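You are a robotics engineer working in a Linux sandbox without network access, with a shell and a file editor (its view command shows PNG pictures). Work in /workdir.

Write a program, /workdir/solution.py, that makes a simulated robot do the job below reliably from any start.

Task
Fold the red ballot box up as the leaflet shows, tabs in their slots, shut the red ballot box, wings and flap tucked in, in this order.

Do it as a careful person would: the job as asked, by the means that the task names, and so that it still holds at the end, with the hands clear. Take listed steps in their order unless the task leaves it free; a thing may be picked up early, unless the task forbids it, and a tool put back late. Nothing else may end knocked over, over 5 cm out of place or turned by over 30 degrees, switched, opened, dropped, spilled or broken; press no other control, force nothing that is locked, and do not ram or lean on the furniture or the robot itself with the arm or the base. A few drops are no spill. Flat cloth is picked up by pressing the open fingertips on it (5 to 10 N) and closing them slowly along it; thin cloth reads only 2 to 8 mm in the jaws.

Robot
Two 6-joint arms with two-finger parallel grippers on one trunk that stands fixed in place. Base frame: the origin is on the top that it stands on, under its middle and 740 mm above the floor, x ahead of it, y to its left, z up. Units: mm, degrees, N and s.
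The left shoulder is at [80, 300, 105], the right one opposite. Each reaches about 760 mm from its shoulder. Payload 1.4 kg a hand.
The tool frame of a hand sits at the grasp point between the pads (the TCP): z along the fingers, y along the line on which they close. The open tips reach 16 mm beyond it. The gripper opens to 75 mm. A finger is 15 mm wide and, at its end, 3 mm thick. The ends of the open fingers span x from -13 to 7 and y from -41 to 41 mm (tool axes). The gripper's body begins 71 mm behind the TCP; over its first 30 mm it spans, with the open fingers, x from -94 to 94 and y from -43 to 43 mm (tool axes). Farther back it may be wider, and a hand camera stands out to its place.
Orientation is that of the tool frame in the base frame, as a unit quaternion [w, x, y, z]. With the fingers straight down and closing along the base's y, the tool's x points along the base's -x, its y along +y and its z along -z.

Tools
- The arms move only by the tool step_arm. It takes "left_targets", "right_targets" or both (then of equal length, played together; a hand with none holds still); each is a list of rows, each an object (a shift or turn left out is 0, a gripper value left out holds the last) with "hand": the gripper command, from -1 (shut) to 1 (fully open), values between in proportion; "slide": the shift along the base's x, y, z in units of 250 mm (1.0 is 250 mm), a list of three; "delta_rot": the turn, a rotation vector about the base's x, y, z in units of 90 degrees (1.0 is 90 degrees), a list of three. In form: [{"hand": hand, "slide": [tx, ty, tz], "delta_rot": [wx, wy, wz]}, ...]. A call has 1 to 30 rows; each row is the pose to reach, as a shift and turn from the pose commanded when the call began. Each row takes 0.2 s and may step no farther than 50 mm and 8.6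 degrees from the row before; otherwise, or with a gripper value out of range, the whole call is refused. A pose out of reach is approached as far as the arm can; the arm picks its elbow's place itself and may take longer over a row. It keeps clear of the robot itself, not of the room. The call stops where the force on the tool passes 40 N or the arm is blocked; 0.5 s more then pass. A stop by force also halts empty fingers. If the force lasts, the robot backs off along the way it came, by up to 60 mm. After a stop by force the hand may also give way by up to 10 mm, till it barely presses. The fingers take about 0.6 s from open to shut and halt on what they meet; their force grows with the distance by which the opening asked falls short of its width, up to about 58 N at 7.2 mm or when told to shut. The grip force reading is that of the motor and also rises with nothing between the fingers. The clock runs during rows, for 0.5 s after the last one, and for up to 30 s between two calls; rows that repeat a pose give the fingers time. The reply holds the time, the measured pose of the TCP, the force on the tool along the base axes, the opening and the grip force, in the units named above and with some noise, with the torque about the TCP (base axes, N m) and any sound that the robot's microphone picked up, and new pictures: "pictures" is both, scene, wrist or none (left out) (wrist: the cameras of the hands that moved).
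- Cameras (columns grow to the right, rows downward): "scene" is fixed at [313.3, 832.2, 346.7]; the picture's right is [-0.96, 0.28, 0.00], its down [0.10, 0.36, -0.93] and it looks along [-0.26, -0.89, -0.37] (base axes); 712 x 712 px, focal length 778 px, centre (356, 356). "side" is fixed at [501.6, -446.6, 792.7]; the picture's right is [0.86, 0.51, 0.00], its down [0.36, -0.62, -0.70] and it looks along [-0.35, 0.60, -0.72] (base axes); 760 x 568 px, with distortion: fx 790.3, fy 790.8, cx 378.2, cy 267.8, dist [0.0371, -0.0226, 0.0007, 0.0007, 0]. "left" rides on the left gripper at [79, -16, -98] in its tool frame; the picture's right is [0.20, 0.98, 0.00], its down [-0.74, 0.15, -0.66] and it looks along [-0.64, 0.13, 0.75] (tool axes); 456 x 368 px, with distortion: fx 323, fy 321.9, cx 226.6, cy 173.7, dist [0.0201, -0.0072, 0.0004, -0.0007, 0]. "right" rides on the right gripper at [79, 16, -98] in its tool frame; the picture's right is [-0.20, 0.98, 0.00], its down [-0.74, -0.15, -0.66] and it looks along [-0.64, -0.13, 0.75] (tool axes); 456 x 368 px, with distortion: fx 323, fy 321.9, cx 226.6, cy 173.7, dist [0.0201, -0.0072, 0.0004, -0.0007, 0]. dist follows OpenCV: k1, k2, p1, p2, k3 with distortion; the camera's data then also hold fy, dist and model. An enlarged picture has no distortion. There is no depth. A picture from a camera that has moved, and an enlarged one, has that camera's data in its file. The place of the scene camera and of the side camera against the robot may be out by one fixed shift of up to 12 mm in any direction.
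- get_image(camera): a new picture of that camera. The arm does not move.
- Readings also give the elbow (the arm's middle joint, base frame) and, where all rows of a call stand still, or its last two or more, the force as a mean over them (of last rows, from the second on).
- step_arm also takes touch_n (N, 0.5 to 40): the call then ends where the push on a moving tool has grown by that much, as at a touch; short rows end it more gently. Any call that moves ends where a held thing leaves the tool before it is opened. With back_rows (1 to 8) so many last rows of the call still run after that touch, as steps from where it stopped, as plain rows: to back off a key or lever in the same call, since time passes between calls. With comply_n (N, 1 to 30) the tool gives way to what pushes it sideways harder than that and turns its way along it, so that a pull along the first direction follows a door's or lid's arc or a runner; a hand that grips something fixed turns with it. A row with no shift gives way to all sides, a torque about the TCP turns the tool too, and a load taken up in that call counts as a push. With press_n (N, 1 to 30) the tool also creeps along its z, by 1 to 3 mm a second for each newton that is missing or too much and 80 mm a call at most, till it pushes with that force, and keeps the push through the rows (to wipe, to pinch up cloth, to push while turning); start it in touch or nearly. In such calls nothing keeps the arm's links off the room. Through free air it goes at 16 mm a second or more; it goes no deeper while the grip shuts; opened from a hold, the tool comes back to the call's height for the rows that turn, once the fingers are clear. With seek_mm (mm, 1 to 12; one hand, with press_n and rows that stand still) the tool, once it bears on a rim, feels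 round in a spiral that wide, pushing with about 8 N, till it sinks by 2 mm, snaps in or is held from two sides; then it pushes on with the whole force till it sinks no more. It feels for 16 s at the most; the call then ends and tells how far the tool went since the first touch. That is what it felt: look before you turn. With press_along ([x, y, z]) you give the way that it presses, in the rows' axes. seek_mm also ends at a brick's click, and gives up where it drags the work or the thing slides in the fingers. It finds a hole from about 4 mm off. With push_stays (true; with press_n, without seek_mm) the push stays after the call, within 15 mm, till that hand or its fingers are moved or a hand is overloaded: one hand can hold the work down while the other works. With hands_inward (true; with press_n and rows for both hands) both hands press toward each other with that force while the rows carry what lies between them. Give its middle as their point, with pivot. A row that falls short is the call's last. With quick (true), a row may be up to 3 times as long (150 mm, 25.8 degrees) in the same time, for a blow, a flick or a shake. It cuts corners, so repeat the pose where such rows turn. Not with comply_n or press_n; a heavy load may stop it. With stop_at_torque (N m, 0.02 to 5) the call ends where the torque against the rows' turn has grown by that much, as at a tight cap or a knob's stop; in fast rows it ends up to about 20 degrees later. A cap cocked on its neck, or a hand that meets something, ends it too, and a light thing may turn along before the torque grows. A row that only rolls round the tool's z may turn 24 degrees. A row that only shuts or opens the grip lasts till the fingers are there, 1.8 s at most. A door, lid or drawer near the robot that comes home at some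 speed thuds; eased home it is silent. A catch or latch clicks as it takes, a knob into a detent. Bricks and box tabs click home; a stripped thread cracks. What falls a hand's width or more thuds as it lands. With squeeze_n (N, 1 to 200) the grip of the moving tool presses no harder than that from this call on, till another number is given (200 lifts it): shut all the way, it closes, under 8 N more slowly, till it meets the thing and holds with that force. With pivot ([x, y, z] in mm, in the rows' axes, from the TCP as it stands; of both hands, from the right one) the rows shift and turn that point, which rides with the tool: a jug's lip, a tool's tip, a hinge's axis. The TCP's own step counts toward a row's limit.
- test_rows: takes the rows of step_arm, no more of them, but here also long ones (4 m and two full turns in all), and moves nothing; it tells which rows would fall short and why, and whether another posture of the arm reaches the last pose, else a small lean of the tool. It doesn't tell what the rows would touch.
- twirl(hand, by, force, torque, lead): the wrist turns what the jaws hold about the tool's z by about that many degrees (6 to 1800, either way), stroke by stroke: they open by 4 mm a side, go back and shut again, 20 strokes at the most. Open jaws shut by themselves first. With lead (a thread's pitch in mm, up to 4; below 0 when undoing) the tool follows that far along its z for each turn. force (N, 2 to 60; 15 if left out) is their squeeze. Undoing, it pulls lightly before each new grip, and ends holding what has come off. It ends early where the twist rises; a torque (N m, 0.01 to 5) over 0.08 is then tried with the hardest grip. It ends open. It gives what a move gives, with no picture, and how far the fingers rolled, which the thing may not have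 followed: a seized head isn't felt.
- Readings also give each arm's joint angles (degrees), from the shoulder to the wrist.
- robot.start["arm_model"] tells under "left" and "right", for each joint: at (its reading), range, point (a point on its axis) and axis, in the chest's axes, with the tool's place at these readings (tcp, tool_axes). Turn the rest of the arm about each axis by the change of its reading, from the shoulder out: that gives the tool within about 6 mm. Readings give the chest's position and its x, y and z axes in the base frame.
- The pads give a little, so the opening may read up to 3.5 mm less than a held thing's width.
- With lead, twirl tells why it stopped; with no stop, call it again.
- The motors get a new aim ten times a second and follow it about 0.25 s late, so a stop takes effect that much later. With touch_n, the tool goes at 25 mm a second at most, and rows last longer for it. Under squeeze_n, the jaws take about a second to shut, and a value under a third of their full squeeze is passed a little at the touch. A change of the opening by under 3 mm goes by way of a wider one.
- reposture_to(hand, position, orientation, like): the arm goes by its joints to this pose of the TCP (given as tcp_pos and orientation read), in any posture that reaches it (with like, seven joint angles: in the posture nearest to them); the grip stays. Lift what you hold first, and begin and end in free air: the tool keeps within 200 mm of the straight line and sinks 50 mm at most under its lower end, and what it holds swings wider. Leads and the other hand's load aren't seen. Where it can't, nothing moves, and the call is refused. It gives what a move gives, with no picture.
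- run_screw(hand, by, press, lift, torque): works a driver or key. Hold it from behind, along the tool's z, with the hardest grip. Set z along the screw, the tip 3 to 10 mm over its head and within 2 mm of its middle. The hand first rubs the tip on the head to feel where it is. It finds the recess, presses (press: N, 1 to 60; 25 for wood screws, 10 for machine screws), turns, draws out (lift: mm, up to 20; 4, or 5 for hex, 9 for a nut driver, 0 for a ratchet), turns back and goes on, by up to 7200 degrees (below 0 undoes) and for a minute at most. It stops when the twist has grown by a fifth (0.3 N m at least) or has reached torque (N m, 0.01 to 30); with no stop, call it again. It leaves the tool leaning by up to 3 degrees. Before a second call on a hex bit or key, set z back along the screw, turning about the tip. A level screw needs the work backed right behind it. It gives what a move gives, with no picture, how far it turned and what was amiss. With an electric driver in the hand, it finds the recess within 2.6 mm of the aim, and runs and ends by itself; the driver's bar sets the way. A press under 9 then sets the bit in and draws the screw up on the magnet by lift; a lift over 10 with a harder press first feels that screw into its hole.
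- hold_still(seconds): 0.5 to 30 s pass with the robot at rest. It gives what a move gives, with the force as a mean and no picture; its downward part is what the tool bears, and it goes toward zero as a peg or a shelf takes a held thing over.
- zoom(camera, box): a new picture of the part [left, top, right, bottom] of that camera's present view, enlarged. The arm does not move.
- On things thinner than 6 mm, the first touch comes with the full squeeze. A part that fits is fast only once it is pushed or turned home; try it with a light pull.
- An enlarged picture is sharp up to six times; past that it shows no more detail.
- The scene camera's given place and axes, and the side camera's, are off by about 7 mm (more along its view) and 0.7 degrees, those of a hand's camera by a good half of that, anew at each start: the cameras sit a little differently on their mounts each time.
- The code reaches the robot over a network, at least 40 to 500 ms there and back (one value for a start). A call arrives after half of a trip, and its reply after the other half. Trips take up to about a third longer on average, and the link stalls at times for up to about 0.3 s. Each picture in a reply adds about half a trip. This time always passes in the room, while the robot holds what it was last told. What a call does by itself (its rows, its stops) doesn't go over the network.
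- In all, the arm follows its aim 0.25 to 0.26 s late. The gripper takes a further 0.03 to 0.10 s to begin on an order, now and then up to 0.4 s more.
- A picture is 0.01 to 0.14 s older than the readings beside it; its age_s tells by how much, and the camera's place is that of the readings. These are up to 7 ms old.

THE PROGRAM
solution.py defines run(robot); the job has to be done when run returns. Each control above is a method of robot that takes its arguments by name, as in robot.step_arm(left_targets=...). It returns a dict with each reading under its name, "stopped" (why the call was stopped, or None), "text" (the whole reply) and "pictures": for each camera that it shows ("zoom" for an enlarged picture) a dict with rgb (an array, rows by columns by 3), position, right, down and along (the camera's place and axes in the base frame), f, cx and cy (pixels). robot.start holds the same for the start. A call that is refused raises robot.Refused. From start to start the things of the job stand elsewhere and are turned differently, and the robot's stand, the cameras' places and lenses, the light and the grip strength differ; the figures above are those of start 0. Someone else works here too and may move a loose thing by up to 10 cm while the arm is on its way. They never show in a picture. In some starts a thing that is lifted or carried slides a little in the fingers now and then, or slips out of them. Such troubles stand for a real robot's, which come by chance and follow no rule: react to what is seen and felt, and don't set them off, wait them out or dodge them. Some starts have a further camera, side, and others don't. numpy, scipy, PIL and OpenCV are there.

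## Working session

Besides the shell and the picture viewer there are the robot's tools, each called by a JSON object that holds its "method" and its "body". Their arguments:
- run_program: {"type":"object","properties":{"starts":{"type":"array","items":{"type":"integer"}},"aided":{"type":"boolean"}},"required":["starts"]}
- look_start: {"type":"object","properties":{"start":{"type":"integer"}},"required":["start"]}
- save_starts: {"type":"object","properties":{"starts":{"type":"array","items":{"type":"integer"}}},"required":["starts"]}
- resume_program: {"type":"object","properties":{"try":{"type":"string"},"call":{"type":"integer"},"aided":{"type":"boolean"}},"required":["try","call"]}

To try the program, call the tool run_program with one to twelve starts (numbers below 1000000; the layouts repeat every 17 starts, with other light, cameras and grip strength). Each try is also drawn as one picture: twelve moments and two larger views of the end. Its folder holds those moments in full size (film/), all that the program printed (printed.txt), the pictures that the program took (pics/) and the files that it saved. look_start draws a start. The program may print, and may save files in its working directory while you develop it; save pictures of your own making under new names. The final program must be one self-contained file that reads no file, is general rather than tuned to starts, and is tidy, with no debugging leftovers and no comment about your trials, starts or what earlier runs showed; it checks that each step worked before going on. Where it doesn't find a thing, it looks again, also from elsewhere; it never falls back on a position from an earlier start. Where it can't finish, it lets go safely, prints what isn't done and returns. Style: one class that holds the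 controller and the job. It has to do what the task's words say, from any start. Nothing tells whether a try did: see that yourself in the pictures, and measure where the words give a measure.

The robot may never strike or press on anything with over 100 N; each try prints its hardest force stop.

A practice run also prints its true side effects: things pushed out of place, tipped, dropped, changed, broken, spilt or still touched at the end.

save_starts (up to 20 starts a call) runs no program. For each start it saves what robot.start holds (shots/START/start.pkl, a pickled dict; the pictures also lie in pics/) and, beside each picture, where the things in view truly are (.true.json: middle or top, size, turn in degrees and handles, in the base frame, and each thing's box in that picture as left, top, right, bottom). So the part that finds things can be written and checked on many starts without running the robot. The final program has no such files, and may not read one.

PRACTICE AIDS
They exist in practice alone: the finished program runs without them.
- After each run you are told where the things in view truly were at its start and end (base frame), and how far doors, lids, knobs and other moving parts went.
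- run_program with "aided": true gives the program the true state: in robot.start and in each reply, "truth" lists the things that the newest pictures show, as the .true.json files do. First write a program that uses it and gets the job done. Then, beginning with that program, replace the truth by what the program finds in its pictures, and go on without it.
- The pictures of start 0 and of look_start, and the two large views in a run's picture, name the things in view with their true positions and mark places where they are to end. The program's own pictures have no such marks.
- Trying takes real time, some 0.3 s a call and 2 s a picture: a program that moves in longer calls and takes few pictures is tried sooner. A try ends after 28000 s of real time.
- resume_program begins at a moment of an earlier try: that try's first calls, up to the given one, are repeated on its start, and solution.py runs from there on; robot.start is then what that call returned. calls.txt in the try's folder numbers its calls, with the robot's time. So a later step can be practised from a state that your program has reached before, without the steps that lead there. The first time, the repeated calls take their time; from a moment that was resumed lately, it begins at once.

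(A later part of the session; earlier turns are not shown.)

```bash
cd /workdir; cat lg; n=$(grep -n 'STEP the flap' runs/075_start42/log.txt | head -1 | cut -d: -f1); tail -n +$n runs/075_start42/log.txt | cut -c1-170; grep -B3 -A3 'TEXT.*\(stop\|force\)' runs/075_start41/log.txt runs/075_start51/log.txt | cut -c18-230 | head -50
```

```text
#!/bin/bash
# lg run start from to : log lines between call numbers
grep -v "^TEXT [0-9]* \['stops so far[^']*'\]$" runs/$1_start$2/log.txt | awk -v a=$3 -v b=${4:-9999} '{ if (match($0,/#[0-9]+/)) n=substr($0,RSTART+1,RLENGTH-1)+0; if (n>=a && n<=b) print }' | cut -c1-${5:-170}
STEP the flap is not folded ['flap'] t 1198.9 real 2162
 lack[-4,3,1]off[0,0,0]#472 R[49,-60,23]f[-0,-1,1]g2 [235,-4,2] -92/0 B=91 L=-7
 lack[-2,1,1]off[-3,2,1]#473 R[47,-58,23]f[0,-0,-0]g2 [236,-2,2] -92/0 
 lack[0,0,1]off[-5,4,2]#474 R[45,-57,23]f[0,-1,-2]g2 [238,0,2] -92/0 
look#482  [237,-1,2] -92/0 B=91 L=-8 w+=89 w-=88
 see x1 ag0.83 least0.36 9s 
 lack[1,1,-3]off[0,0,0]#485 R[93,-6,75]f[-0,1,0]g0 [237,-1,2] -92/0 B=91 L=-8
 lack[-0,-0,-1]off[1,1,-2]#486 R[94,-5,73]f[-0,1,0]g0 [237,-1,2] -92/0 
look#491 R[89,-4,70]f[1,-1,23]g0 [237,-1,2] -92/0 B=91 L=-8 w+=89 w-=88
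 see x1 ag0.89 least0.50 4s 
 lack[2,0,6]off[0,0,0]#493 L[-2,71,188]f[1,2,2]g40 [238,-1,2] -92/0 B=91 L=-8 fe+=90 be+=90 o+=90 t+=88 i+=92
 lack[1,1,2]off[1,0,5]#494 L[-1,71,193]f[-0,-0,-2]g40 [238,-1,2] -92/0 
 lack[0,4,0]off[1,0,5]#496 L[-2,60,192]f[0,0,2]g2 [238,-1,2] -92/0 B=91 L=-8 P=26 fe+=90 be+=90 o+=90 t+=92 i+=89
 lack[0,-3,0]off[1,3,5]#497 L[-2,73,185]f[0,-1,1]g2 [238,-1,2] -92/0 B=89 L=-14 P=56 fe+=90 be+=90 o+=90 t+=92 i+=88
 lack[0,-3,-0]off[1,1,5]#498 L[-1,77,177]f[-0,-2,2]g2 [238,-1,2] -92/0 B=87 L=-14 P=80 fe+=90 be+=90 o+=90 t+=94 i+=86
 lack[-0,-2,-0]off[1,-1,5]#499 L[1,74,171]f[1,-1,2]g2 [238,-1,2] -92/0 B=86 L=-12 P=102 fe+=90 be+=90 o+=90 t+=94 i+=86
look#505 R[89,-4,69]f[1,-1,23]g0 [238,0,2] -92/0 B=86 L=-8 P=53 fe+=90 be+=90 o+=90 t+=94 i+=86 w+=89 w-=88
 see x1 ag0.85 least0.60 10s 
STEP the lid is not folded ['lid'] t 1271.0 real 2246
 plan left [46,121,85,62,106,7,222] z [57,41,-71] x [-82,29,-50] q [77,-12,133,18,101,-31] 0.1s
 lack[-0,4,4]off[0,0,0]#508 L[25,33,155]f[1,2,1]g0 [238,0,2] -92/0 B=91 L=16 P=52 fe+=90 be+=90 o+=90 t+=94 i+=86
 lack[-0,-2,1]off[0,3,3]#509 L[25,7,143]f[1,2,0]g0 [238,0,2] -92/0 B=91 L=34 P=52 fe+=90 be+=90 o+=90 t+=94 i+=86
 lack[-0,-5,-5]off[0,2,4]#510 L[26,-15,123]f[2,3,3]g0 [238,0,2] -92/0 B=91 L=52 P=52 fe+=90 be+=90 o+=90 t+=94 i+=86
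 lack[0,-0,-2]off[0,-2,0]#511 L[24,-33,88]f[0,1,2]g0 [238,0,2] -92/0 B=91 L=78 P=52 fe+=90 be+=90 o+=90 t+=94 i+=86
look#515 R[88,-3,69]f[1,-1,23]g0 [238,0,2] -92/0 B=91 L=42 P=52 fe+=90 be+=90 o+=90 t+=94 i+=86 w+=89 w-=88
 see x1 ag0.85 least0.42 11s 
STEP the lid is not shut ['lid', 'flap'] t 1295.4 real 2282
 plan left [67,132,39,17,66,25,290] z [21,49,-85] x [-98,10,-18] q [85,10,114,39,112,-15] 0.3s
 lack[-0,3,3]off[0,0,0]#518 L[27,-46,91]f[2,-0,1]g75 [238,0,2] -92/0 B=91 L=71 P=62 fe+=90 be+=90? o+=90 t+=94 i+=86
 lack[-0,2,3]off[0,3,2]#519 L[26,-45,91]f[-0,-0,2]g75 [238,0,2] -92/0 
 lack[0,1,2]off[0,4,5]#520 L[26,-44,92]f[-1,0,-0]g75 [238,0,2] -92/0 B=91 L=70 P=62 fe+=90 be+=90? o+=90 t+=94 i+=86
 lack[0,3,4]off[0,5,6]#521 L[25,-40,92]f[-1,-3,1]g62 [238,0,2] -92/0 B=91 L=66 P=79 fe+=90 be+=90? o+=90 t+=94 i+=86
 lack[0,2,1]off[0,7,10]#522 L[25,-39,95]f[-0,-2,1]g62 [238,0,2] -92/0 B=91 L=64 P=80 fe+=90 be+=90? o+=90 t+=94 i+=86
 lack[0,1,-0]off[0,9,11]#523 L[25,-38,97]f[-0,-4,1]g62 [238,0,2] -92/0 B=91 L=63 P=82 fe+=90 be+=90? o+=90 t+=94 i+=86
 lack[0,-0,-2]off[0,9,11]#524 L[25,-30,101]f[-1,-4,0]g50 [238,0,2] -92/0 B=91 L=56 P=101 fe+=90 be+=90? o+=90 t+=94 i+=86
 lack[0,0,-4]off[0,9,11]#525 L[25,-20,106]f[0,-4,2]g38 [238,0,2] -93/0 B=90 L=55 P=117 fe+=90 be+=90? o+=90 t+=94 i+=86
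 lack[0,-1,-3]off[0,9,8]#526 L[25,-19,106]f[0,-4,3]g36 [239,0,2] -93/0 B=89 L=54 P=119 fe+=90 be+=90? o+=90 t+=94 i+=86
 lack[0,-1,-1]off[0,8,5]#527 L[25,-19,104]f[1,-3,3]g36 [239,0,2] -93/0 B=89 L=56 P=120 fe+=90 be+=90? o+=90 t+=94 i+=86
 lack[0,-5,-4]off[0,8,5]#528 L[25,-20,99]f[-0,-4,1]g36 [239,0,2] -92/0 B=89 L=59 P=122 fe+=90 be+=90? o+=90 t+=94 i+=86
 lack[0,-4,-3]off[0,4,2]#529 L[25,-21,98]f[0,-1,2]g36 [239,0,2] -92/0 
 lack[0,-3,-2]off[0,1,-0]#530 L[25,-22,97]f[0,-0,3]g36 [239,0,2] -92/0 B=89 L=60 P=121 fe+=90 be+=90? o+=90 t+=94 i+=86
 lack[0,-4,-2]off[0,-1,-2]#531 L[25,-25,89]f[1,-1,2]g36 [239,0,2] -92/0 B=89 L=66 P=118 fe+=90 be+=90? o+=90 t+=94 i+=86
 lack[-0,-2,-1]off[0,-4,-3]#532 L[26,-28,88]f[1,1,2]g36 [239,0,2] -92/0 B=89 L=67 P=118 fe+=90 be+=90? o+=90 t+=94 i+=86
 lack[0,-9,-2]off[0,-4,-3]#533 L[25,-40,79]f[1,5,2]g75 [239,0,2] -92/0 B=91 L=62 P=78 fe+=90 be+=90? o+=90 t+=94 i+=86
 lack[-0,7,3]off[0,-11,-5]#534 L[26,-55,75]f[0,0,3]g75 [239,0,2] -92/0 B=91 L=70 P=70 fe+=90 be+=90? o+=90 t+=94 i+=86
 lack[0,7,4]off[0,-6,-3]#535 L[25,-55,74]f[0,0,1]g75 [239,0,2] -92/0 B=91 L=72 P=70 fe+=90 be+=90? o+=90 t+=94 i+=86
 lack[0,4,-1]off[0,-1,0]#536 L[25,-57,64]f[0,1,3]g75 [239,0,2] -92/0 B=91 L=79 P=70 fe+=90 be+=90? o+=90 t+=94 i+=86
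 lack[0,4,1]off[0,2,-1]#537 L[25,-57,62]f[1,-1,2]g75 [239,0,2] -92/0 B=91 L=81 P=70 fe+=90 be+=90? o+=90 t+=94 i+=86
 lack[0,3,2]off[0,6,-0]#538 L[24,-56,60]f[-1,-1,2]g75 [239,0,2] -92/0 B=91 L=82 P=70 fe+=90 be+=90? o+=90 t+=94 i+=86
 lack[0,-0,-8]off[0,8,1]#539 L[25,-54,55]f[-1,-4,8]g75 [239,0,2] -92/0 B=91 L=85 P=55 fe+=90 be+=90? o+=90 t+=94 i+=86
 lack[-0,-2,-7]off[0,7,-5]#540 L[26,-53,53]f[-1,-5,10]g75 [239,0,2] -92/0 B=91 L=86 P=53 fe+=90 be+=90? o+=90 t+=94 i+=86
 lack[-0,-2,-6]off[0,6,-10]#541 L[26,-53,53]f[-1,-6,12]g75 [239,0,2] -92/0 B=91 L=86 P=55 fe+=90 be+=90? o+=90 t+=94 i+=86
look#545 R[89,-3,69]f[-0,-2,21]g0 [240,1,2] -93/0 B=85 L=41 P=71 fe+=90 be+=90 o+=90 t+=94 i+=86 w+=89 w-=88
 see x1 ag0.77 least0.46 18s 
STEP the lid is not shut ['lid', 'flap'] t 1344.1 real 2354
 lack[0,1,2]off[0,0,0]#548 L[25,-44,93]f[1,1,1]g75 [241,1,2] -93/0 B=86 L=64 P=71 fe+=90 be+=90 o+=90 t+=94 i+=86
 lack[0,-5,-5]off[0,0,0]#549 L[25,-33,103]f[-0,-2,5]g64 [241,1,2] -93/0 B=86 L=57 P=86 fe+=90 be+=90 o+=90 t+=94 i+=86
 lack[0,-4,-5]off[0,-4,-4]#550 L[25,-34,103]f[0,-1,5]g64 [241,1,2] -93/0 
 lack[-0,-2,-4]off[0,-7,-9]#551 L[26,-35,101]f[-1,-0,4]g64 [241,1,2] -93/0 B=86 L=58 P=86 fe+=90 be+=90 o+=90 t+=94 i+=86
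 lack[-0,-14,-14]off[0,-9,-11]#552 L[26,-17,114]f[-0,1,8]g55 [240,1,2] -93/0 B=86 L=44 P=106 fe+=90 be+=90 o+=90 t+=94 i+=86
 lack[-0,-10,-12]off[0,-19,-21]#553 L[27,-20,112]f[-0,2,8]g55 [240,1,2] -93/0 B=86 L=46 P=106 fe+=90 be+=90 o+=90 t+=94 i+=86
 lack[-0,-8,-10]off[0,-25,-25]#554 L[28,-23,110]f[1,3,8]g55 [240,1,2] -93/0 B=87 L=46 P=106 fe+=90 be+=90 o+=90 t+=94 i+=86
 lack[-0,-1,-7]off[0,-25,-25]#555 L[26,-20,110]f[-2,-0,9]g55 [240,1,2] -93/0 B=86 L=46 P=107 fe+=90 be+=90 o+=90 t+=94 i+=86
 lack[-0,-1,-7]off[0,-25,-25]#556 L[26,-19,110]f[-1,-1,8]g55 [240,1,2] -93/0 
 lack[-0,-2,-7]off[0,-25,-25]#557 L[26,-19,111]f[-1,-1,8]g55 [240,1,2] -93/0 
 lack[-0,-5,-13]off[0,-25,-25]#558 L[26,-20,109]f[-1,-0,10]g55 [240,1,2] -93/0 B=86 L=47 P=106 fe+=90 be+=90 o+=90 t+=94 i+=86
 lack[-0,-5,-13]off[0,-25,-25]#559 L[27,-20,110]f[-1,-1,11]g55 [240,1,2] -93/0 B=86 L=47 P=107 fe+=90 be+=90 o+=90 t+=94 i+=86
 lack[-0,-5,-13]off[0,-25,-25]#560 L[27,-20,110]f[-2,-0,11]g55 [240,1,2] -93/0 
 lack[-0,-8,-19]off[0,-25,-25]#561 L[27,-22,107]f[-2,-1,11]g56 [240,1,2] -93/0 B=86 L=48 P=106 fe+=90 be+=90 o+=90 t+=94 i+=86
 lack[-0,-8,-19]off[0,-25,-25]#562 L[27,-22,107]f[-2,-1,13]g56 [240,1,2] -93/0 
 lack[-0,-8,-19]off[0,-25,-25]#563 L[27,-22,107]f[-2,-1,13]g56 [240,1,2] -93/0 
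 lack[0,2,9]off[0,-25,-25]#564 L[25,-51,70]f[1,6,3]g75 [239,1,2] -92/0 B=91 L=71 P=71 fe+=90 be+=90 o+=90 t+=94 i+=86
 lack[0,2,8]off[0,-24,-18]#565 L[25,-51,70]f[1,6,2]g75 [239,1,2] -92/0 B=91 L=70 P=70 fe+=90 be+=90 o+=90 t+=94 i+=86
 lack[0,6,8]off[0,-22,-11]#566 L[24,-56,71]f[1,3,1]g75 [239,1,2] -92/0 B=91 L=72 P=62 fe+=90 be+=90 o+=90 t+=94 i+=86
 lack[0,3,-6]off[0,-17,-5]#567 L[25,-57,69]f[1,3,5]g75 [239,1,2] -92/0 B=91 L=73 P=61 fe+=90 be+=90 o+=90 t+=94 i+=86
 lack[0,3,-4]off[0,-15,-9]#568 L[25,-57,68]f[0,-0,7]g75 [239,1,2] -92/0 B=91 L=74 P=60 fe+=90 be+=90 o+=90 t+=94 i+=86
 lack[0,2,-3]off[0,-12,-13]#569 L[24,-55,67]f[-1,-3,9]g75 [239,1,2] -92/0 B=91 L=75 P=60 fe+=90 be+=90 o+=90 t+=94 i+=86
 lack[0,-4,-13]off[0,-11,-15]#570 L[25,-51,61]f[-3,-4,13]g75 [239,1,2] -92/0 B=87 L=82 P=59 fe+=90 be+=90 o+=90 t+=94 i+=86
 lack[0,-6,-8]off[0,-14,-25]#571 L[25,-49,56]f[-2,-4,13]g75 [239,1,2] -92/0 B=85 L=86 P=58 fe+=90 be+=90 o+=90 t+=94 i+=86
 lack[-0,-5,-7]off[0,-19,-25]#572 L[26,-50,55]f[-2,-1,12]g75 [239,1,2] -92/0 B=85 L=87 P=58 fe+=90 be+=90 o+=90 t+=94 i+=86
look#583 R[80,6,71]f[-1,-1,20]g0 [253,11,4] -96/2 B=85 L=27 P=68 fe+=90 be+=90 o+=90 t+=94 i+=85 w+=89 w-=81
 see x3 ag0.50 least0.23 87s ERR y-6 L-7 P-3 w-+7
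Trouble: the box is not to be made out.
look#592  [253,10,2] -95/0 
 see x1 ag0.87 least0.37 13s ERR w-+7
STEP the lid is not shut ['lid', 'flap'] t 1478.2 real 2534
 lack[0,-2,-4]off[0,0,0]#594 R[94,-3,76]f[-1,-0,0]g0 [253,10,2] -95/0 B=85 L=27 P=68 fe+=90 be+=90 o+=90 t+=94 i+=85 w-=81
 lack[-0,-1,-0]off[0,-1,-3]#595 R[94,-4,72]f[-0,1,0]g0 [253,10,2] -95/0 
look#601 R[91,-5,68]f[3,-1,24]g0 [254,11,2] -95/0 B=85 L=27 P=68 fe+=90 be+=91 o+=90 t+=94 i+=85 w+=89 w-=81
 see x1 ag0.82 least0.56 8s ERR w-+7
 lack[-0,-1,-1]off[0,0,0]#604 L[26,-43,96]f[1,2,1]g75 [253,11,2] -95/0 B=86 L=60 P=70 fe+=90 be+=90 o+=90 t+=94 i+=85 fe-=90 be-=90? o-=90 t-=87 i-=93
 lack[-0,-5,-7]off[0,0,0]#605 L[26,-32,104]f[-0,-1,4]g64 [253,11,2] -95/0 B=87 L=54 P=84 fe+=90 be+=90 o+=90 t+=94 i+=85 fe-=90 be-=90? o-=90 t-=87 i-=93
 lack[-0,-5,-6]off[0,-4,-6]#606 L[26,-33,104]f[-0,-1,6]g64 [253,11,2] -95/0 B=87 L=54 P=85 fe+=90 be+=90 o+=90 t+=94 i+=85 fe-=90 be-=90? o-=90 t-=87 i-=93
 lack[-0,-4,-4]off[0,-8,-11]#607 L[26,-34,102]f[0,-1,6]g63 [253,11,2] -95/0 B=87 L=55 P=84 fe+=90 be+=90 o+=90 t+=94 i+=85 fe-=90 be-=90? o-=90 t-=86 i-=93
 lack[-0,-12,-13]off[0,-11,-14]#608 L[26,-18,113]f[1,-1,9]g57 [253,11,2] -95/0 B=87 L=43 P=102 fe+=90 be+=90 o+=90 t+=94 i+=85 fe-=90 be-=90? o-=90 t-=86 i-=93
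 lack[-0,-9,-11]off[0,-20,-24]#609 L[28,-21,111]f[-1,2,8]g57 [253,11,2] -95/0 B=87 L=45 P=102 fe+=90 be+=90 o+=90 t+=94 i+=85 fe-=90 be-=90? o-=90 t-=86 i-=93
 lack[-0,-8,-10]off[0,-25,-25]#610 L[28,-22,110]f[-1,3,8]g57 [253,11,2] -95/0 B=87 L=46 P=102 fe+=90 be+=90 o+=90 t+=94 i+=85 fe-=90 be-=90? o-=90 t-=86 i-=93
 lack[-0,-2,-7]off[0,-25,-25]#611 L[26,-19,111]f[-3,-3,8]g56 [253,11,2] -95/0 B=87 L=45 P=103 fe+=90 be+=90 o+=90 t+=94 i+=85 fe-=90 be-=90? o-=90 t-=86 i-=93
 lack[-0,-2,-7]off[0,-25,-25]#612 L[26,-19,111]f[-2,-2,8]g56 [253,11,2] -95/0 
 lack[-0,-2,-7]off[0,-25,-25]#613 L[26,-19,111]f[-2,-2,8]g56 [253,11,2] -95/0 
 lack[-0,-5,-13]off[0,-25,-25]#614 L[27,-20,109]f[-2,-2,12]g56 [253,11,2] -95/0 B=87 L=46 P=102 fe+=90 be+=90 o+=90 t+=94 i+=85 fe-=90 be-=90? o-=90 t-=86 i-=93
 lack[-0,-5,-13]off[0,-25,-25]#615 L[27,-20,110]f[-2,-2,11]g56 [253,11,2] -95/0 
 lack[-0,-5,-13]off[0,-25,-25]#616 L[27,-20,110]f[-2,-1,11]g56 [253,11,2] -95/0 
 lack[-0,-8,-19]off[0,-25,-25]#617 L[27,-22,107]f[-2,-2,12]g56 [253,11,2] -95/0 B=87 L=48 P=102 fe+=90 be+=90 o+=90 t+=94 i+=85 fe-=90 be-=90? o-=90 t-=86 i-=93
 lack[-0,-8,-19]off[0,-25,-25]#618 L[27,-22,107]f[-2,-2,12]g56 [253,11,2] -95/0 B=86 L=48 P=102 fe+=90 be+=90 o+=90 t+=94 i+=85 fe-=90 be-=90? o-=90 t-=86 i-=93
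 lack[-0,-8,-19]off[0,-25,-25]#619 L[27,-22,107]f[-2,-2,12]g56 [253,11,2] -95/0 
 lack[-0,2,9]off[0,-25,-25]#620 L[27,-52,70]f[2,6,4]g75 [252,11,2] -94/0 B=91 L=71 P=70 fe+=90 be+=90 o+=90 t+=94 i+=85 fe-=90 be-=90? o-=90 t-=86 i-=93
 lack[-0,4,8]off[0,-23,-18]#621 L[27,-53,70]f[1,5,1]g75 [252,11,2] -94/0 B=91 L=71 P=68 fe+=90 be+=90 o+=90 t+=94 i+=85 fe-=90 be-=90? o-=90 t-=86 i-=93
 lack[0,18,14]off[0,-20,-11]#622 L[24,-67,65]f[1,1,1]g75 [252,11,2] -94/0 B=91 L=79 P=62 fe+=90 be+=90 o+=90 t+=94 i+=85 fe-=90 be-=90? o-=90 t-=86 i-=93
 lack[0,13,4]off[0,-11,-2]#623 L[23,-66,60]f[-0,-0,1]g75 [252,11,2] -94/0 B=91 L=83 P=62 fe+=90 be+=90 o+=90 t+=94 i+=85 fe-=90 be-=90? o-=90 t-=86 i-=93
 lack[0,10,5]off[0,-1,1]#624 L[22,-64,59]f[-0,-2,0]g75 [252,11,2] -94/0 B=91 L=84 P=62 fe+=90 be+=90 o+=90 t+=94 i+=85 fe-=90 be-=90? o-=90 t-=86 i-=93
 lack[0,3,3]off[0,7,5]#625 L[21,-56,61]f[-0,-1,1]g75 [252,11,2] -94/0 B=91 L=83 P=62 fe+=90 be+=90 o+=90 t+=94 i+=85 fe-=90 be-=90? o-=90 t-=86 i-=93
 lack[0,-2,-8]off[0,9,8]#626 L[23,-54,56]f[-2,-4,7]g75 [252,11,2] -94/0 B=91 L=85 P=57 fe+=90 be+=90 o+=90 t+=94 i+=85 fe-=90 be-=90? o-=90 t-=86 i-=93
 lack[0,-3,-8]off[0,8,1]#627 L[25,-52,55]f[-2,-4,8]g75 [252,11,2] -94/0 
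 lack[0,-4,-7]off[0,5,-5]#628 L[25,-51,55]f[-3,-4,11]g75 [252,11,2] -94/0 B=91 L=85 P=59 fe+=90 be+=90 o+=90 t+=94 i+=85 fe-=90 be-=90? o-=90 t-=86 i-=93
look#632 R[90,-4,68]f[2,-1,24]g0 [252,12,2] -94/0 B=91? L=41 P=69 fe+=90 be+=90 o+=90 t+=94 i+=85 w+=89 fe-=90 be-=90 o-=90 t-=86 i-=93 w-=88
 see x1 ag0.78 least0.28 17s 
UNFINISHED the lid is not shut
log.txt- lack[0,0,0]off[20,20,20]#401 R[98,-0,35]f[1,-1,21]g8 [238,9,2] -75/0 
log.txt- lack[0,0,0]off[29,29,29]#402 R[100,-0,35]f[2,-1,28]g8 [238,9,2] -75/0 B=90 L=-8 fe+=90 be+=90 o+=90 t+=71 i+=109
log.txt- lack[0,0,0]off[22,22,22]#403 R[98,-0,35]f[2,-1,23]g8 [238,9,2] -75/0 
log.txt:TEXT 404 ['stopped in row 3 (right hand): the force on the tool passed its limit at 40 N (the readings are from after the stop); the commanded pose is now the measured one']
log.txt- lack[0,0,0]off[22,22,22]#404 R[93,-17,13]f[1,-0,19]g11 [239,7,2] -75/0 B=90 L=-9 fe+=90 be+=90 o+=90 t+=69 i+=109
log.txt- lack[0,0,0]off[0,0,0]#405 R[95,-21,9]f[-0,-0,0]g11 [240,7,2] -74/0 
log.txt- lack[0,0,0]off[0,0,0]#406 R[98,-21,16]f[-0,-0,-1]g15 [240,7,2] -74/0 

log.txt- lack[0,0,0]off[32,32,32]#298 R[93,-8,23]f[-3,2,25]g9 [237,4,2] -76/0 B=83 L=-9 be-=-21
log.txt-TEXT 299 ['heard: click, click']
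log.txt- lack[0,0,0]off[22,22,22]#299 R[91,-7,26]f[-0,1,18]g9 [237,4,2] -76/0 
log.txt:TEXT 300 ['stopped in row 2 (right hand): the force on the tool passed its limit at 40 N (the readings are from after the stop); the commanded pose is now the measured one']
log.txt- lack[0,0,0]off[22,22,22]#300 R[92,-16,11]f[-1,1,16]g10 [237,3,2] -76/0 
log.txt- lack[0,0,0]off[0,0,0]#301 R[95,-19,8]f[-1,1,-0]g11 [237,2,2] -76/0 
log.txt- lack[0,0,0]off[0,0,0]#302 R[98,-21,18]f[-0,-0,-1]g14 [237,2,2] -76/0 B=83 L=-9 fe+=90 be+=90 o+=90 t+=79 i+=100 be-=-21

log.txt- lack[-2,0,-3]off[7,6,1]#401 L[-72,-12,52]f[-4,-2,3]g54 [238,-8,2] -105/0 B=83 L=-9 fe-=92 be-=92 o-=90 t-=86 i-=15
log.txt- lack[-2,-3,-4]off[5,6,-1]#402 L[-76,-10,39]f[-3,-1,3]g45 [238,-8,2] -106/0 B=84 L=-9 fe-=92 be-=92 o-=90 t-=88 i-=36
log.txt- lack[-2,-5,-3]off[3,3,-4]#403 L[-82,-9,29]f[-2,-1,5]g33 [238,-8,2] -106/0 B=84 L=-9 fe-=92 be-=92 o-=90 t-=89 i-=58
log.txt:TEXT 404 ['stopped in row 2 (left hand): the held thing left the tool; the commanded pose is now the measured one']
log.txt- lack[-2,-6,-3]off[2,-0,-6]#406 L[-87,-8,24]f[-3,0,4]g22 [238,-8,2] -106/0 B=84 L=-9 fe-=90 be-=90 o-=90 t-=83 i-=80
log.txt- lack[0,0,0]off[0,0,0]#407 L[-93,-8,25]f[1,1,-2]g9 [238,-9,2] -106/0 B=84 L=-9 fe-=90 be-=90 o-=90 t-=69 i-=111
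log.txt- lack[0,0,0]off[20,20,20]#408 L[-91,-7,27]f[2,2,16]g9 [237,-8,2] -106/0 
```

View /workdir/runs/075_start42/film.png

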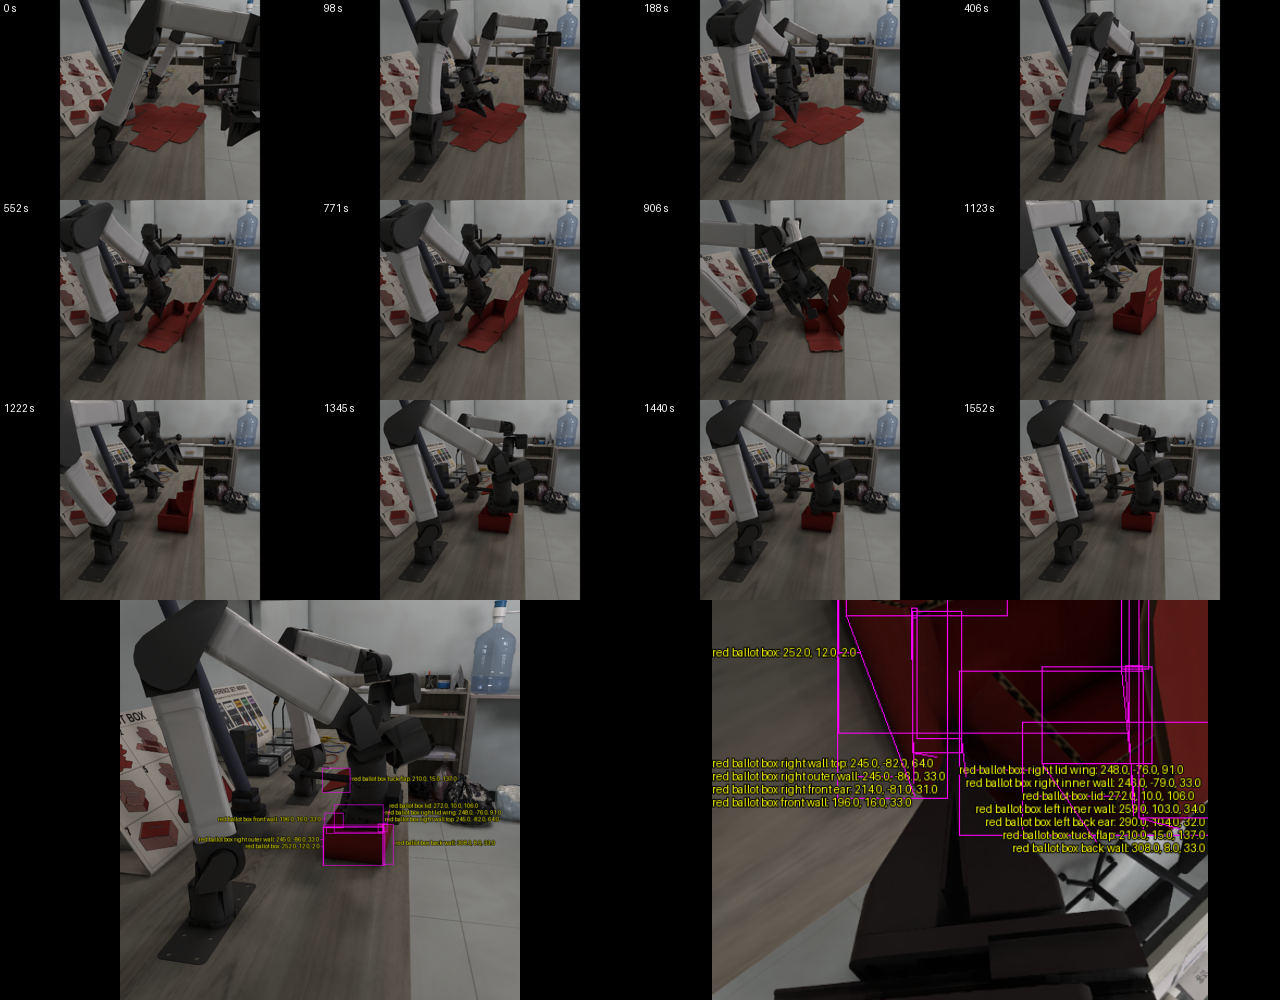

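```bash
cd /workdir; for s in 45 41; do n=$(grep -n 'STEP the lid is not folded' runs/075_start$s/log.txt | head -1 | cut -d: -f1); tail -n +$n runs/075_start$s/log.txt | sed 's/fe+=.*//; s/fe-=.*//' | cut -c1-140; done; grep -A3 'share' runs/075_start42/log.txt | tail -5 | cut -c1-700; grep gauge runs/075_start*/log.txt
```

```text
STEP the lid is not folded ['lid'] t 1079.4 real 2129
 plan left [27,114,93,58,106,8,223] z [57,41,-71] x [-82,29,-50] q [74,-11,133,20,100,-30] 0.1s
 lack[0,6,6]off[0,0,0]#500 L[25,32,153]f[1,2,1]g0 [238,0,2] -92/0 B=91 L=17 P=56 w+=85
 lack[0,-4,0]off[0,5,5]#501 L[24,9,144]f[1,3,1]g0 [238,0,2] -92/0 B=91 L=33 P=56
 lack[0,-5,-5]off[0,2,5]#502 L[24,-15,124]f[1,3,2]g0 [238,0,2] -92/0 B=91 L=51 P=56
 lack[0,-1,-4]off[0,-3,1]#503 L[24,-32,90]f[2,1,2]g0 [238,0,2] -92/0 B=91 L=76 P=56
 lack[0,2,1]off[0,-4,-3]#504 L[24,-35,85]f[0,0,3]g0 [238,0,2] -92/0 B=91 L=80 P=56
look#509 R[88,-5,68]f[2,-1,24]g0 [238,0,2] -92/0 B=91 L=44 P=56 w+=89 w-=88
 see x1 ag0.82 least0.40 14s ERR w+-3
STEP the lid is not shut ['lid', 'flap'] t 1104.0 real 2168
 plan left [63,125,50,16,66,28,287] z [21,49,-85] x [-98,10,-18] q [83,11,115,41,113,-14] 0.4s
 lack[-0,2,-1]off[0,0,0]#512 L[27,-45,96]f[-0,1,1]g75 [238,0,2] -92/0 B=91 L=67 P=66
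 lack[-0,1,-0]off[0,2,-1]#513 L[27,-44,94]f[0,0,1]g75 [238,0,2] -92/0 B=91 L=68 P=66
 lack[-0,5,2]off[0,2,-1]#514 L[27,-42,94]f[1,-2,2]g62 [238,0,2] -92/0 B=91 L=65 P=76
 lack[-0,2,3]off[0,6,1]#515 L[27,-39,94]f[-1,-2,2]g62 [238,0,2] -92/0 B=91 L=64 P=82
 lack[-0,1,2]off[0,8,3]#516 L[26,-38,94]f[-0,-2,1]g62 [238,0,2] -92/0 B=91 L=63 P=83
 lack[-0,-1,1]off[0,9,5]#517 L[26,-29,98]f[-1,-4,1]g50 [238,0,2] -92/0 B=91 L=56 P=103
 lack[-0,1,2]off[0,9,5]#518 L[26,-22,100]f[-1,-4,1]g34 [238,0,2] -92/0 B=90 L=57 P=122
 lack[-0,-3,-2]off[0,9,5]#519 L[26,-22,97]f[-1,-3,2]g36 [238,0,2] -92/0 B=90 L=59 P=120
 lack[-0,-3,-2]off[0,6,3]#520 L[26,-22,97]f[-0,-3,3]g36 [238,0,2] -92/0 B=90 L=59 P=122
 lack[0,-2,-1]off[0,4,1]#521 L[26,-22,96]f[-0,-2,2]g36 [238,0,2] -92/0 B=90 L=59 P=121
 lack[0,-5,-4]off[0,2,0]#522 L[26,-25,91]f[1,-1,4]g36 [238,0,2] -92/0 B=90 L=63 P=119
 lack[-0,-3,-1]off[0,-2,-3]#523 L[26,-27,88]f[1,-1,3]g36 [238,0,2] -92/0 B=90 L=65 P=118
 lack[-0,-1,-0]off[0,-4,-4]#524 L[27,-28,88]f[0,-0,2]g36 [238,0,2] -92/0 B=90 L=66 P=118
 lack[0,2,2]off[0,-4,-4]#525 L[25,-50,76]f[0,2,0]g75 [238,0,2] -92/0 B=90 L=70 P=103
 lack[0,2,2]off[0,-2,-2]#526 L[25,-50,76]f[0,1,2]g75 [238,0,2] -92/0 
 lack[0,1,2]off[0,-1,-1]#527 L[25,-50,76]f[-0,1,1]g75 [238,0,2] -92/0 
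 lack[0,1,-1]off[0,-1,-1]#528 L[26,-54,63]f[2,0,3]g75 [238,0,2] -92/0 B=90 L=80 P=98
 lack[0,1,1]off[0,-1,-1]#529 L[25,-55,46]f[-0,1,2]g75 [238,0,2] -92/0 B=90 L=92 P=87
look#534 R[89,-5,68]f[1,-1,24]g0 [238,0,2] -92/0 B=90 L=92 P=87 w+=89 w-=89
 see x1 ag0.86 least0.45 19s ERR P-5 w+-4
look#540  [238,1,2] -92/0 
 see x1 ag0.87 least0.38 17s ERR P-5 w+-4
DONE
STEP the lid is not folded ['lid'] t 1160.8 real 2171
 plan left [28,113,96,64,106,10,220] z [57,41,-71] x [-82,29,-50] q [73,-12,133,20,98,-30] 0.1s
 lack[0,8,7]off[0,0,0]#523 L[24,30,152]f[0,3,1]g0 [241,1,2] -92/0 B=90 L=20 P=54 
 lack[0,-4,0]off[0,7,5]#524 L[23,9,144]f[3,2,0]g0 [241,1,2] -92/0 B=91 L=33 P=54 
 lack[0,-6,-4]off[0,3,6]#525 L[23,-14,123]f[0,2,1]g0 [241,1,2] -92/0 B=91 L=52 P=54 
 lack[0,0,-4]off[0,-2,2]#526 L[24,-33,90]f[0,1,2]g0 [241,1,2] -92/0 B=91 L=76 P=54 
 lack[0,1,-1]off[0,-1,-1]#527 L[23,-34,87]f[-0,0,2]g0 [241,1,2] -92/0 B=91 L=78 P=54 
look#532 R[87,-4,74]f[3,-2,24]g0 [241,1,2] -92/0 B=91 L=44 P=54 
 see x1 ag0.81 least0.31 14s 
STEP the lid is not shut ['lid', 'flap'] t 1187.2 real 2207
 lack[-0,4,2]off[0,0,0]#535 L[26,-47,93]f[0,0,1]g75 [241,1,2] -92/0 B=91 L=68 P=65 
 lack[0,3,2]off[0,3,1]#536 L[26,-46,93]f[-0,-1,1]g75 [241,1,2] -92/0 
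 lack[0,3,2]off[0,6,2]#537 L[26,-46,93]f[0,-1,1]g75 [241,1,2] -92/0 
 lack[-0,0,2]off[0,8,4]#538 L[26,-37,94]f[-1,-3,-0]g62 [241,2,2] -92/0 B=91 L=61 P=86 
 lack[-0,-0,1]off[0,8,4]#539 L[26,-29,98]f[-0,-3,1]g50 [241,2,2] -92/0 B=91 L=56 P=102 
 lack[0,2,2]off[0,8,4]#540 L[26,-22,100]f[-1,-5,0]g36 [241,2,2] -92/0 B=91 L=56 P=119 
 lack[-0,1,0]off[0,9,5]#541 L[26,-21,102]f[-1,-5,1]g36 [241,2,2] -92/0 B=91 L=55 P=121 
 lack[0,-3,-5]off[0,9,5]#542 L[26,-21,100]f[-1,-3,3]g36 [241,2,2] -92/0 B=91 L=56 P=120 
 lack[-0,-1,-2]off[0,7,1]#543 L[26,-24,97]f[-1,-3,2]g36 [241,2,2] -92/0 B=91 L=58 P=118 
 lack[0,-5,-2]off[0,7,1]#544 L[26,-24,90]f[0,-2,2]g34 [242,2,2] -92/0 B=91 L=63 P=123 
 lack[0,-4,-1]off[0,3,-1]#545 L[26,-25,89]f[-1,-0,1]g36 [242,2,2] -92/0 B=91 L=63 P=120 
 lack[-0,-3,-1]off[0,-1,-2]#546 L[26,-26,88]f[-1,-0,2]g37 [242,2,2] -92/0 B=91 L=64 P=119 
 lack[0,2,1]off[0,-3,-2]#547 L[26,-51,77]f[1,1,1]g75 [242,2,2] -92/0 B=91 L=68 P=105 
 lack[0,2,1]off[0,-1,-2]#548 L[26,-51,77]f[0,1,1]g75 [242,2,2] -92/0 
 lack[0,2,1]off[0,1,-1]#549 L[25,-50,77]f[0,1,2]g75 [242,2,2] -92/0 
 lack[0,1,-1]off[0,1,-1]#550 L[26,-54,63]f[1,0,4]g75 [242,2,2] -92/0 B=91 L=78 P=100 
 lack[0,1,-1]off[0,1,-1]#551 L[26,-56,48]f[1,1,3]g75 [242,2,2] -92/0 B=91 L=89 P=90 
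look#556 R[88,-4,74]f[3,-3,25]g0 [242,2,2] -92/0 B=91 L=89 P=90 
 see x1 ag0.85 least0.24 27s ERR P-8
look#562  [242,3,2] -92/0 
 see x1 ag0.79 least0.21 27s ERR P-8
DONE
still True 48 [216.0, -7.0, 2.0]
share [0.86, 0.92, 0.96, 0.77, 0.85, 0.86, 0.82, 0.82, 0.81, 0.95, 0.69, 0.98, 0.8, 0.98, 0.91, 0.53, 0.79, 0.85, 0.8, 0.0, 0.1] apexes 6
[215.8  -6.    0.   72.8] {'left': array([ 8.5, -0.2, -2.9, -0.1, -0.9, -0.1,  0.9, -0.4, -0.3,  1.7,  2. ,  2.2,  3.1,  3.6, -2.1, -0.2, -0.1,  0.8]), 'right': array([-9.1,  7.8, -1.8, -0.1, -0.7, -0. , -0.5, -0.5, -0.4, -1.8, -0.5, -7.3, -0.6, -0.3, -3. ,  0.3,  0.3,  0.2]), 'scene': array([13.1, -0.8, -2.5, -0.1, -0.8, -0.1])}
gauge [-0.1  1.2  0. ] -0.06816893332212715
STEP the front wall is not raised ['front'] t 108.4 real 100
runs/075_start36/log.txt:gauge [ 1.2 -2.8  0. ] 0.4547422000893562
runs/075_start37/log.txt:gauge [-0.3  1.5  0. ] -0.0455456849640683
runs/075_start40/log.txt:gauge [-0.3 -1.3  0. ] 0.13157205763054947
runs/075_start41/log.txt:gauge [-1.9  2.1  0. ] -0.2728611844960085
runs/075_start42/log.txt:gauge [-0.1  1.2  0. ] -0.06816893332212715
runs/075_start43/log.txt:gauge [-1.4  0.4  0. ] -0.28371842339024056
runs/075_start44/log.txt:gauge [1.3 0.1 0. ] 0.025711188548342534
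runs/075_start45/log.txt:gauge [-0.2  1.   0. ] -0.21875375628565052
runs/075_start46/log.txt:gauge [0.8 2.  0. ] -0.23463166419935533
runs/075_start47/log.txt:gauge [-0.3  1.4  0. ] 0.04614045006877632
runs/075_start51/log.txt:gauge [ 0.2 -0.1  0. ] -0.14430939876882576
runs/075_start52/log.txt:gauge [2.3 0.1 0. ] 0.0007169201227270605
```

```bash
cd /workdir; for s in 51 52; do n=$(grep -n 'STEP a wing' runs/075_start$s/log.txt | head -1 | cut -d: -f1); tail -n +$n runs/075_start$s/log.txt | sed 's/fe[+-]=[^w]*//' | grep 'B=\|STEP' | cut -c1-110 | awk 'NR%2==0 || /STEP|look/'; done; for d in runs/062_start* runs/075_start*; do echo $d $(grep 'B=' $d/log.txt | tail -1 | grep -o ' B=.*P=[0-9]*'); done
```

```text
STEP a wing is not folded in ['wing-'] t 943.6 real 1903
 lack[1,-1,1]off[2,-1,5]#426 L[-123,74,95]f[-3,3,-1]g56 [237,-8,3] -105/1 B=91 L=-6 w-=24
 lack[-0,-2,1]off[2,-0,5]#428 L[-90,53,101]f[-3,2,-1]g56 [237,-8,3] -105/1 B=91 L=-8
 lack[0,-0,-2]off[4,-5,5]#430 L[-59,49,107]f[-2,1,0]g34 [237,-8,2] -106/0 B=90 L=-10 w-=136
look#438 R[43,-57,25]f[1,-0,4]g2 [236,-7,2] -104/0 B=91 L=-8 w-=89
STEP a wing is not folded in ['wing+'] t 979.2 real 1970
 lack[-1,2,-1]off[0,0,0]#440 R[46,-58,25]f[-0,-1,0]g2 [236,2,2] -75/0 B=91 L=-8
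look#450  [236,2,2] -75/0 B=91 L=-9 w-=89
 lack[-1,-0,-3]off[0,0,0]#453 L[-44,-56,27]f[0,1,1]g44 [236,2,2] -75/0 B=91 L=-9
look#462 L[-44,-56,24]f[1,-0,4]g2 [237,2,2] -75/0 B=91 L=-9 w-=89
 lack[-3,-2,3]off[0,0,0]#465 R[127,109,92]f[0,1,0]g56 [237,3,2] -75/0 B=91 L=-9
 lack[-1,2,3]off[-2,-3,3]#467 R[110,57,95]f[2,3,-0]g56 [236,2,3] -76/1 B=91 L=-4 w+=58
 lack[-1,-4,-1]off[-4,-4,8]#469 R[71,51,106]f[2,1,-1]g48 [236,3,3] -75/1 B=91 L=-11 w+=121
 lack[1,-0,-1]off[-4,-8,3]#472 R[58,49,107]f[1,2,0]g34 [236,4,2] -74/0 B=91 L=-9 w+=138
look#480 L[-44,-56,24]f[1,0,4]g2 [235,2,2] -76/0 B=91 L=-8 w+=85 w-=88
STEP the flap is not folded ['flap'] t 1059.0 real 2111
 lack[1,2,1]off[0,0,0]#482 L[-46,-58,23]f[-1,-1,-1]g2 [235,-1,2] -88/0 B=91 L=-8
look#491  [235,-1,2] -88/0 B=91 L=-8 w+=85 w-=88
 lack[0,1,-4]off[0,0,0]#494 L[-94,-6,76]f[-0,0,1]g0 [235,-1,2] -88/0 B=91 L=-8
look#501 L[-88,-9,69]f[-2,-0,23]g0 [235,-1,2] -88/0 B=91 L=-8 w+=85 w-=88
 lack[-2,0,4]off[0,0,0]#503 R[2,71,190]f[0,2,1]g40 [235,-1,2] -88/0 B=91 L=-8
 lack[-0,-4,0]off[-2,3,3]#507 R[2,73,185]f[0,-1,2]g2 [235,-1,2] -88/0 B=90 L=-16 P=58
 lack[0,-1,-0]off[-2,-2,3]#509 R[-0,73,172]f[-1,-2,3]g2 [235,-1,2] -88/0 B=86 L=-12 P=102
look#521 L[-88,-9,69]f[-1,-0,23]g0 [235,-1,2] -88/0 B=86 L=-8 P=52 w+=85 w-=88
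STEP the lid is not folded ['lid'] t 1138.9 real 2239
 lack[-0,-3,-0]off[0,3,5]#525 R[-24,7,144]f[-1,2,1]g0 [235,-1,2] -88/0 B=91 L=34 P=52
 lack[-0,-1,-5]off[0,-2,1]#527 R[-24,-33,91]f[-1,1,3]g0 [235,-1,2] -88/0 B=91 L=76 P=52
 lack[-0,2,3]off[0,-0,-1]#529 R[-22,-35,83]f[1,0,2]g0 [235,-1,2] -88/0 B=91 L=82 P=52
look#534 L[-88,-8,69]f[-1,-1,24]g0 [235,-1,2] -88/0 B=91 L=46 P=52 w+=88 w-=89
STEP the lid is not shut ['lid', 'flap'] t 1176.3 real 2299
 lack[-0,4,6]off[0,5,-1]#540 R[-25,-41,91]f[2,-3,1]g62 [235,-1,2] -88/0 B=91 L=68 P=77
 lack[-0,1,1]off[0,9,6]#542 R[-25,-38,95]f[2,-3,1]g62 [235,-1,2] -88/0 B=91 L=65 P=81
 lack[-0,-0,0]off[0,13,11]#545 R[-25,-29,99]f[1,-3,1]g50 [236,-1,2] -88/0 B=91 L=59 P=102
 lack[-0,-2,0]off[0,9,2]#548 R[-24,-19,102]f[-0,-3,2]g35 [236,-1,2] -88/0 B=84 L=64 P=116
 lack[-0,-4,-2]off[0,6,-0]#550 R[-25,-21,97]f[0,-3,3]g36 [236,-1,2] -88/0 B=84 L=68 P=114
 lack[0,-2,-0]off[0,-5,-4]#554 R[-26,-27,87]f[-1,0,2]g36 [236,-1,2] -88/0 B=84 L=75 P=111
 lack[0,1,-1]off[0,-1,-2]#558 R[-28,-55,63]f[-0,2,3]g76 [236,-1,2] -88/0 B=84 L=87 P=90
look#564 L[-88,-8,69]f[-1,-1,24]g0 [236,-1,2] -88/0 B=84 L=98 P=81 w+=89 w-=89
STEP the lid is not shut ['lid', 'flap'] t 1223.1 real 2364
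 lack[-0,3,8]off[0,0,0]#567 R[-20,-47,87]f[2,0,-2]g75 [236,-1,2] -88/0 B=84 L=98 P=81
look#589 L[-88,-9,69]f[-1,-1,23]g0 [236,-2,2] -88/0 B=84 L=98 P=80 w+=89 w-=89
STEP a wing is not folded in ['wing+'] t 890.6 real 1907
 lack[-1,-2,2]off[-2,-2,4]#423 R[123,72,94]f[2,2,-0]g56 [236,6,2] -76/0 B=91 w+=24
 lack[0,-2,-1]off[-3,-1,5]#425 R[90,51,101]f[2,2,-0]g56 [236,6,2] -76/1 B=91 L=-4
 lack[-0,-1,-3]off[-3,-6,3]#427 R[59,47,108]f[2,1,0]g34 [237,7,2] -75/0 B=91 L=-5 w+=135
look#435 L[-44,-56,25]f[-1,0,4]g2 [235,5,2] -76/0 B=91 L=-4 w+=88
STEP a wing is not folded in ['wing-'] t 933.5 real 1975
 lack[1,2,-1]off[0,0,0]#437 L[-46,-58,25]f[-0,-0,-1]g2 [236,-2,3] -105/1 B=91 L=-4
look#446  [236,-3,2] -105/0 B=91 L=-4 w+=88
 lack[2,-0,-5]off[0,0,0]#449 R[43,-56,29]f[0,0,1]g44 [236,-3,2] -105/0 B=91 L=-4
look#458 R[45,-56,25]f[-1,-0,3]g2 [236,-4,2] -105/0 B=91 L=-4 w+=88
 lack[2,-1,5]off[0,0,0]#461 L[-126,105,93]f[-1,1,0]g56 [236,-4,2] -105/0 B=91 L=-4
 lack[1,1,1]off[2,-2,5]#463 L[-110,55,97]f[-2,3,-1]g56 [236,-4,3] -105/1 B=91 w-=55
 lack[-0,-3,-2]off[3,-4,6]#465 L[-70,48,107]f[-2,1,-0]g48 [236,-5,2] -105/1 B=91 L=-6 w-=123
 lack[2,0,-3]off[3,-6,4]#467 L[-56,49,108]f[-3,0,1]g11 [235,-5,2] -105/0 B=91 w-=166
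look#474 R[44,-56,24]f[-0,-0,4]g2 [234,-5,2] -104/0 B=91 L=-4 w+=88 w-=88
STEP the flap is not folded ['flap'] t 1007.0 real 2095
look#486  [235,0,2] -92/0 B=91 L=-4 w+=88 w-=88
look#495 R[88,-8,68]f[1,0,23]g0 [235,1,2] -92/0 B=91 L=-4 w+=88 w-=88
 lack[0,0,-0]off[3,1,4]#501 L[-0,63,196]f[-1,-2,2]g2 [235,1,2] -92/0 B=90 L=-8 P=28
 lack[-0,-3,-0]off[3,-1,4]#503 L[1,77,179]f[-1,-1,1]g2 [235,1,3] -92/1 B=84 L=-12 P=82
look#511 R[89,-9,68]f[1,-1,23]g0 [235,1,2] -92/0 B=84 L=-4 P=53 w+=88 w-=88
STEP the lid is not folded ['lid'] t 1064.9 real 2172
 lack[0,6,6]off[0,0,0]#514 L[24,32,153]f[2,3,0]g0 [235,1,2] -92/0 B=91 L=18 P=52
 lack[0,-5,-4]off[0,2,5]#516 L[24,-15,123]f[1,3,2]g0 [235,1,2] -92/0 B=91 L=53 P=52
 lack[0,1,1]off[0,-2,-3]#518 L[24,-34,85]f[0,-0,2]g0 [235,1,2] -92/0 B=91 L=80 P=52
look#523 R[88,-8,68]f[1,-0,23]g0 [235,1,2] -92/0 B=91 L=43 P=52 w+=88 w-=88
STEP the lid is not shut ['lid', 'flap'] t 1087.2 real 2212
 lack[0,5,4]off[0,3,-0]#528 L[25,-43,93]f[1,-2,2]g62 [235,1,2] -92/0 B=91 L=67 P=75
 lack[-0,0,1]off[0,9,6]#530 L[25,-38,97]f[-1,-3,-0]g62 [235,1,2] -92/0 B=91 L=64 P=82
 lack[-0,-2,-4]off[0,9,6]#532 L[26,-19,108]f[-1,-4,2]g36 [235,1,2] -92/0 B=84 L=61 P=113
 lack[-0,-4,-2]off[0,6,-0]#535 L[26,-22,98]f[-0,-2,2]g36 [236,1,2] -92/0 B=84 L=67 P=112
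 lack[-0,-4,-2]off[0,0,-3]#538 L[26,-26,90]f[-0,-0,3]g37 [236,1,2] -92/0 B=84 L=73 P=108
 lack[-0,2,2]off[0,-5,-5]#541 L[26,-52,77]f[1,1,2]g75 [236,1,2] -92/0 B=86 L=77 P=97
 lack[0,0,-1]off[0,0,-1]#545 L[25,-56,49]f[-1,-2,6]g74 [236,1,2] -92/0 B=86 L=97 P=82
look#559 R[89,-8,68]f[1,-0,23]g0 [236,1,2] -92/0 B=86 L=96 P=83 w+=89 w-=89
runs/062_start18 B=89 L=93 P=86
runs/062_start24 B=90 L=67 P=103
runs/062_start25 B=90 L=92 P=87
runs/062_start28 B=89 L=94 P=86
runs/062_start29 B=90 L=92 P=88
runs/062_start30 B=90 L=92 P=88
runs/062_start31 B=91 L=91 P=89
runs/062_start33 B=90 L=92 P=88
runs/062_start34 B=91 L=91 P=88
runs/062_start35 B=88 L=95 P=84
runs/075_start36 B=89 L=94 P=86
runs/075_start37 B=91 L=91 P=88
runs/075_start40 B=90 L=92 P=88
runs/075_start41 B=91 L=89 P=90
runs/075_start42 B=91? L=41 P=69
runs/075_start43 B=89 L=93 P=86
runs/075_start44 B=90 L=92 P=87
runs/075_start45 B=90 L=92 P=87
runs/075_start46 B=90 L=92 P=87
runs/075_start47 B=90 L=92 P=87
runs/075_start51 B=84 L=98 P=80
runs/075_start52 B=86 L=96 P=83
```

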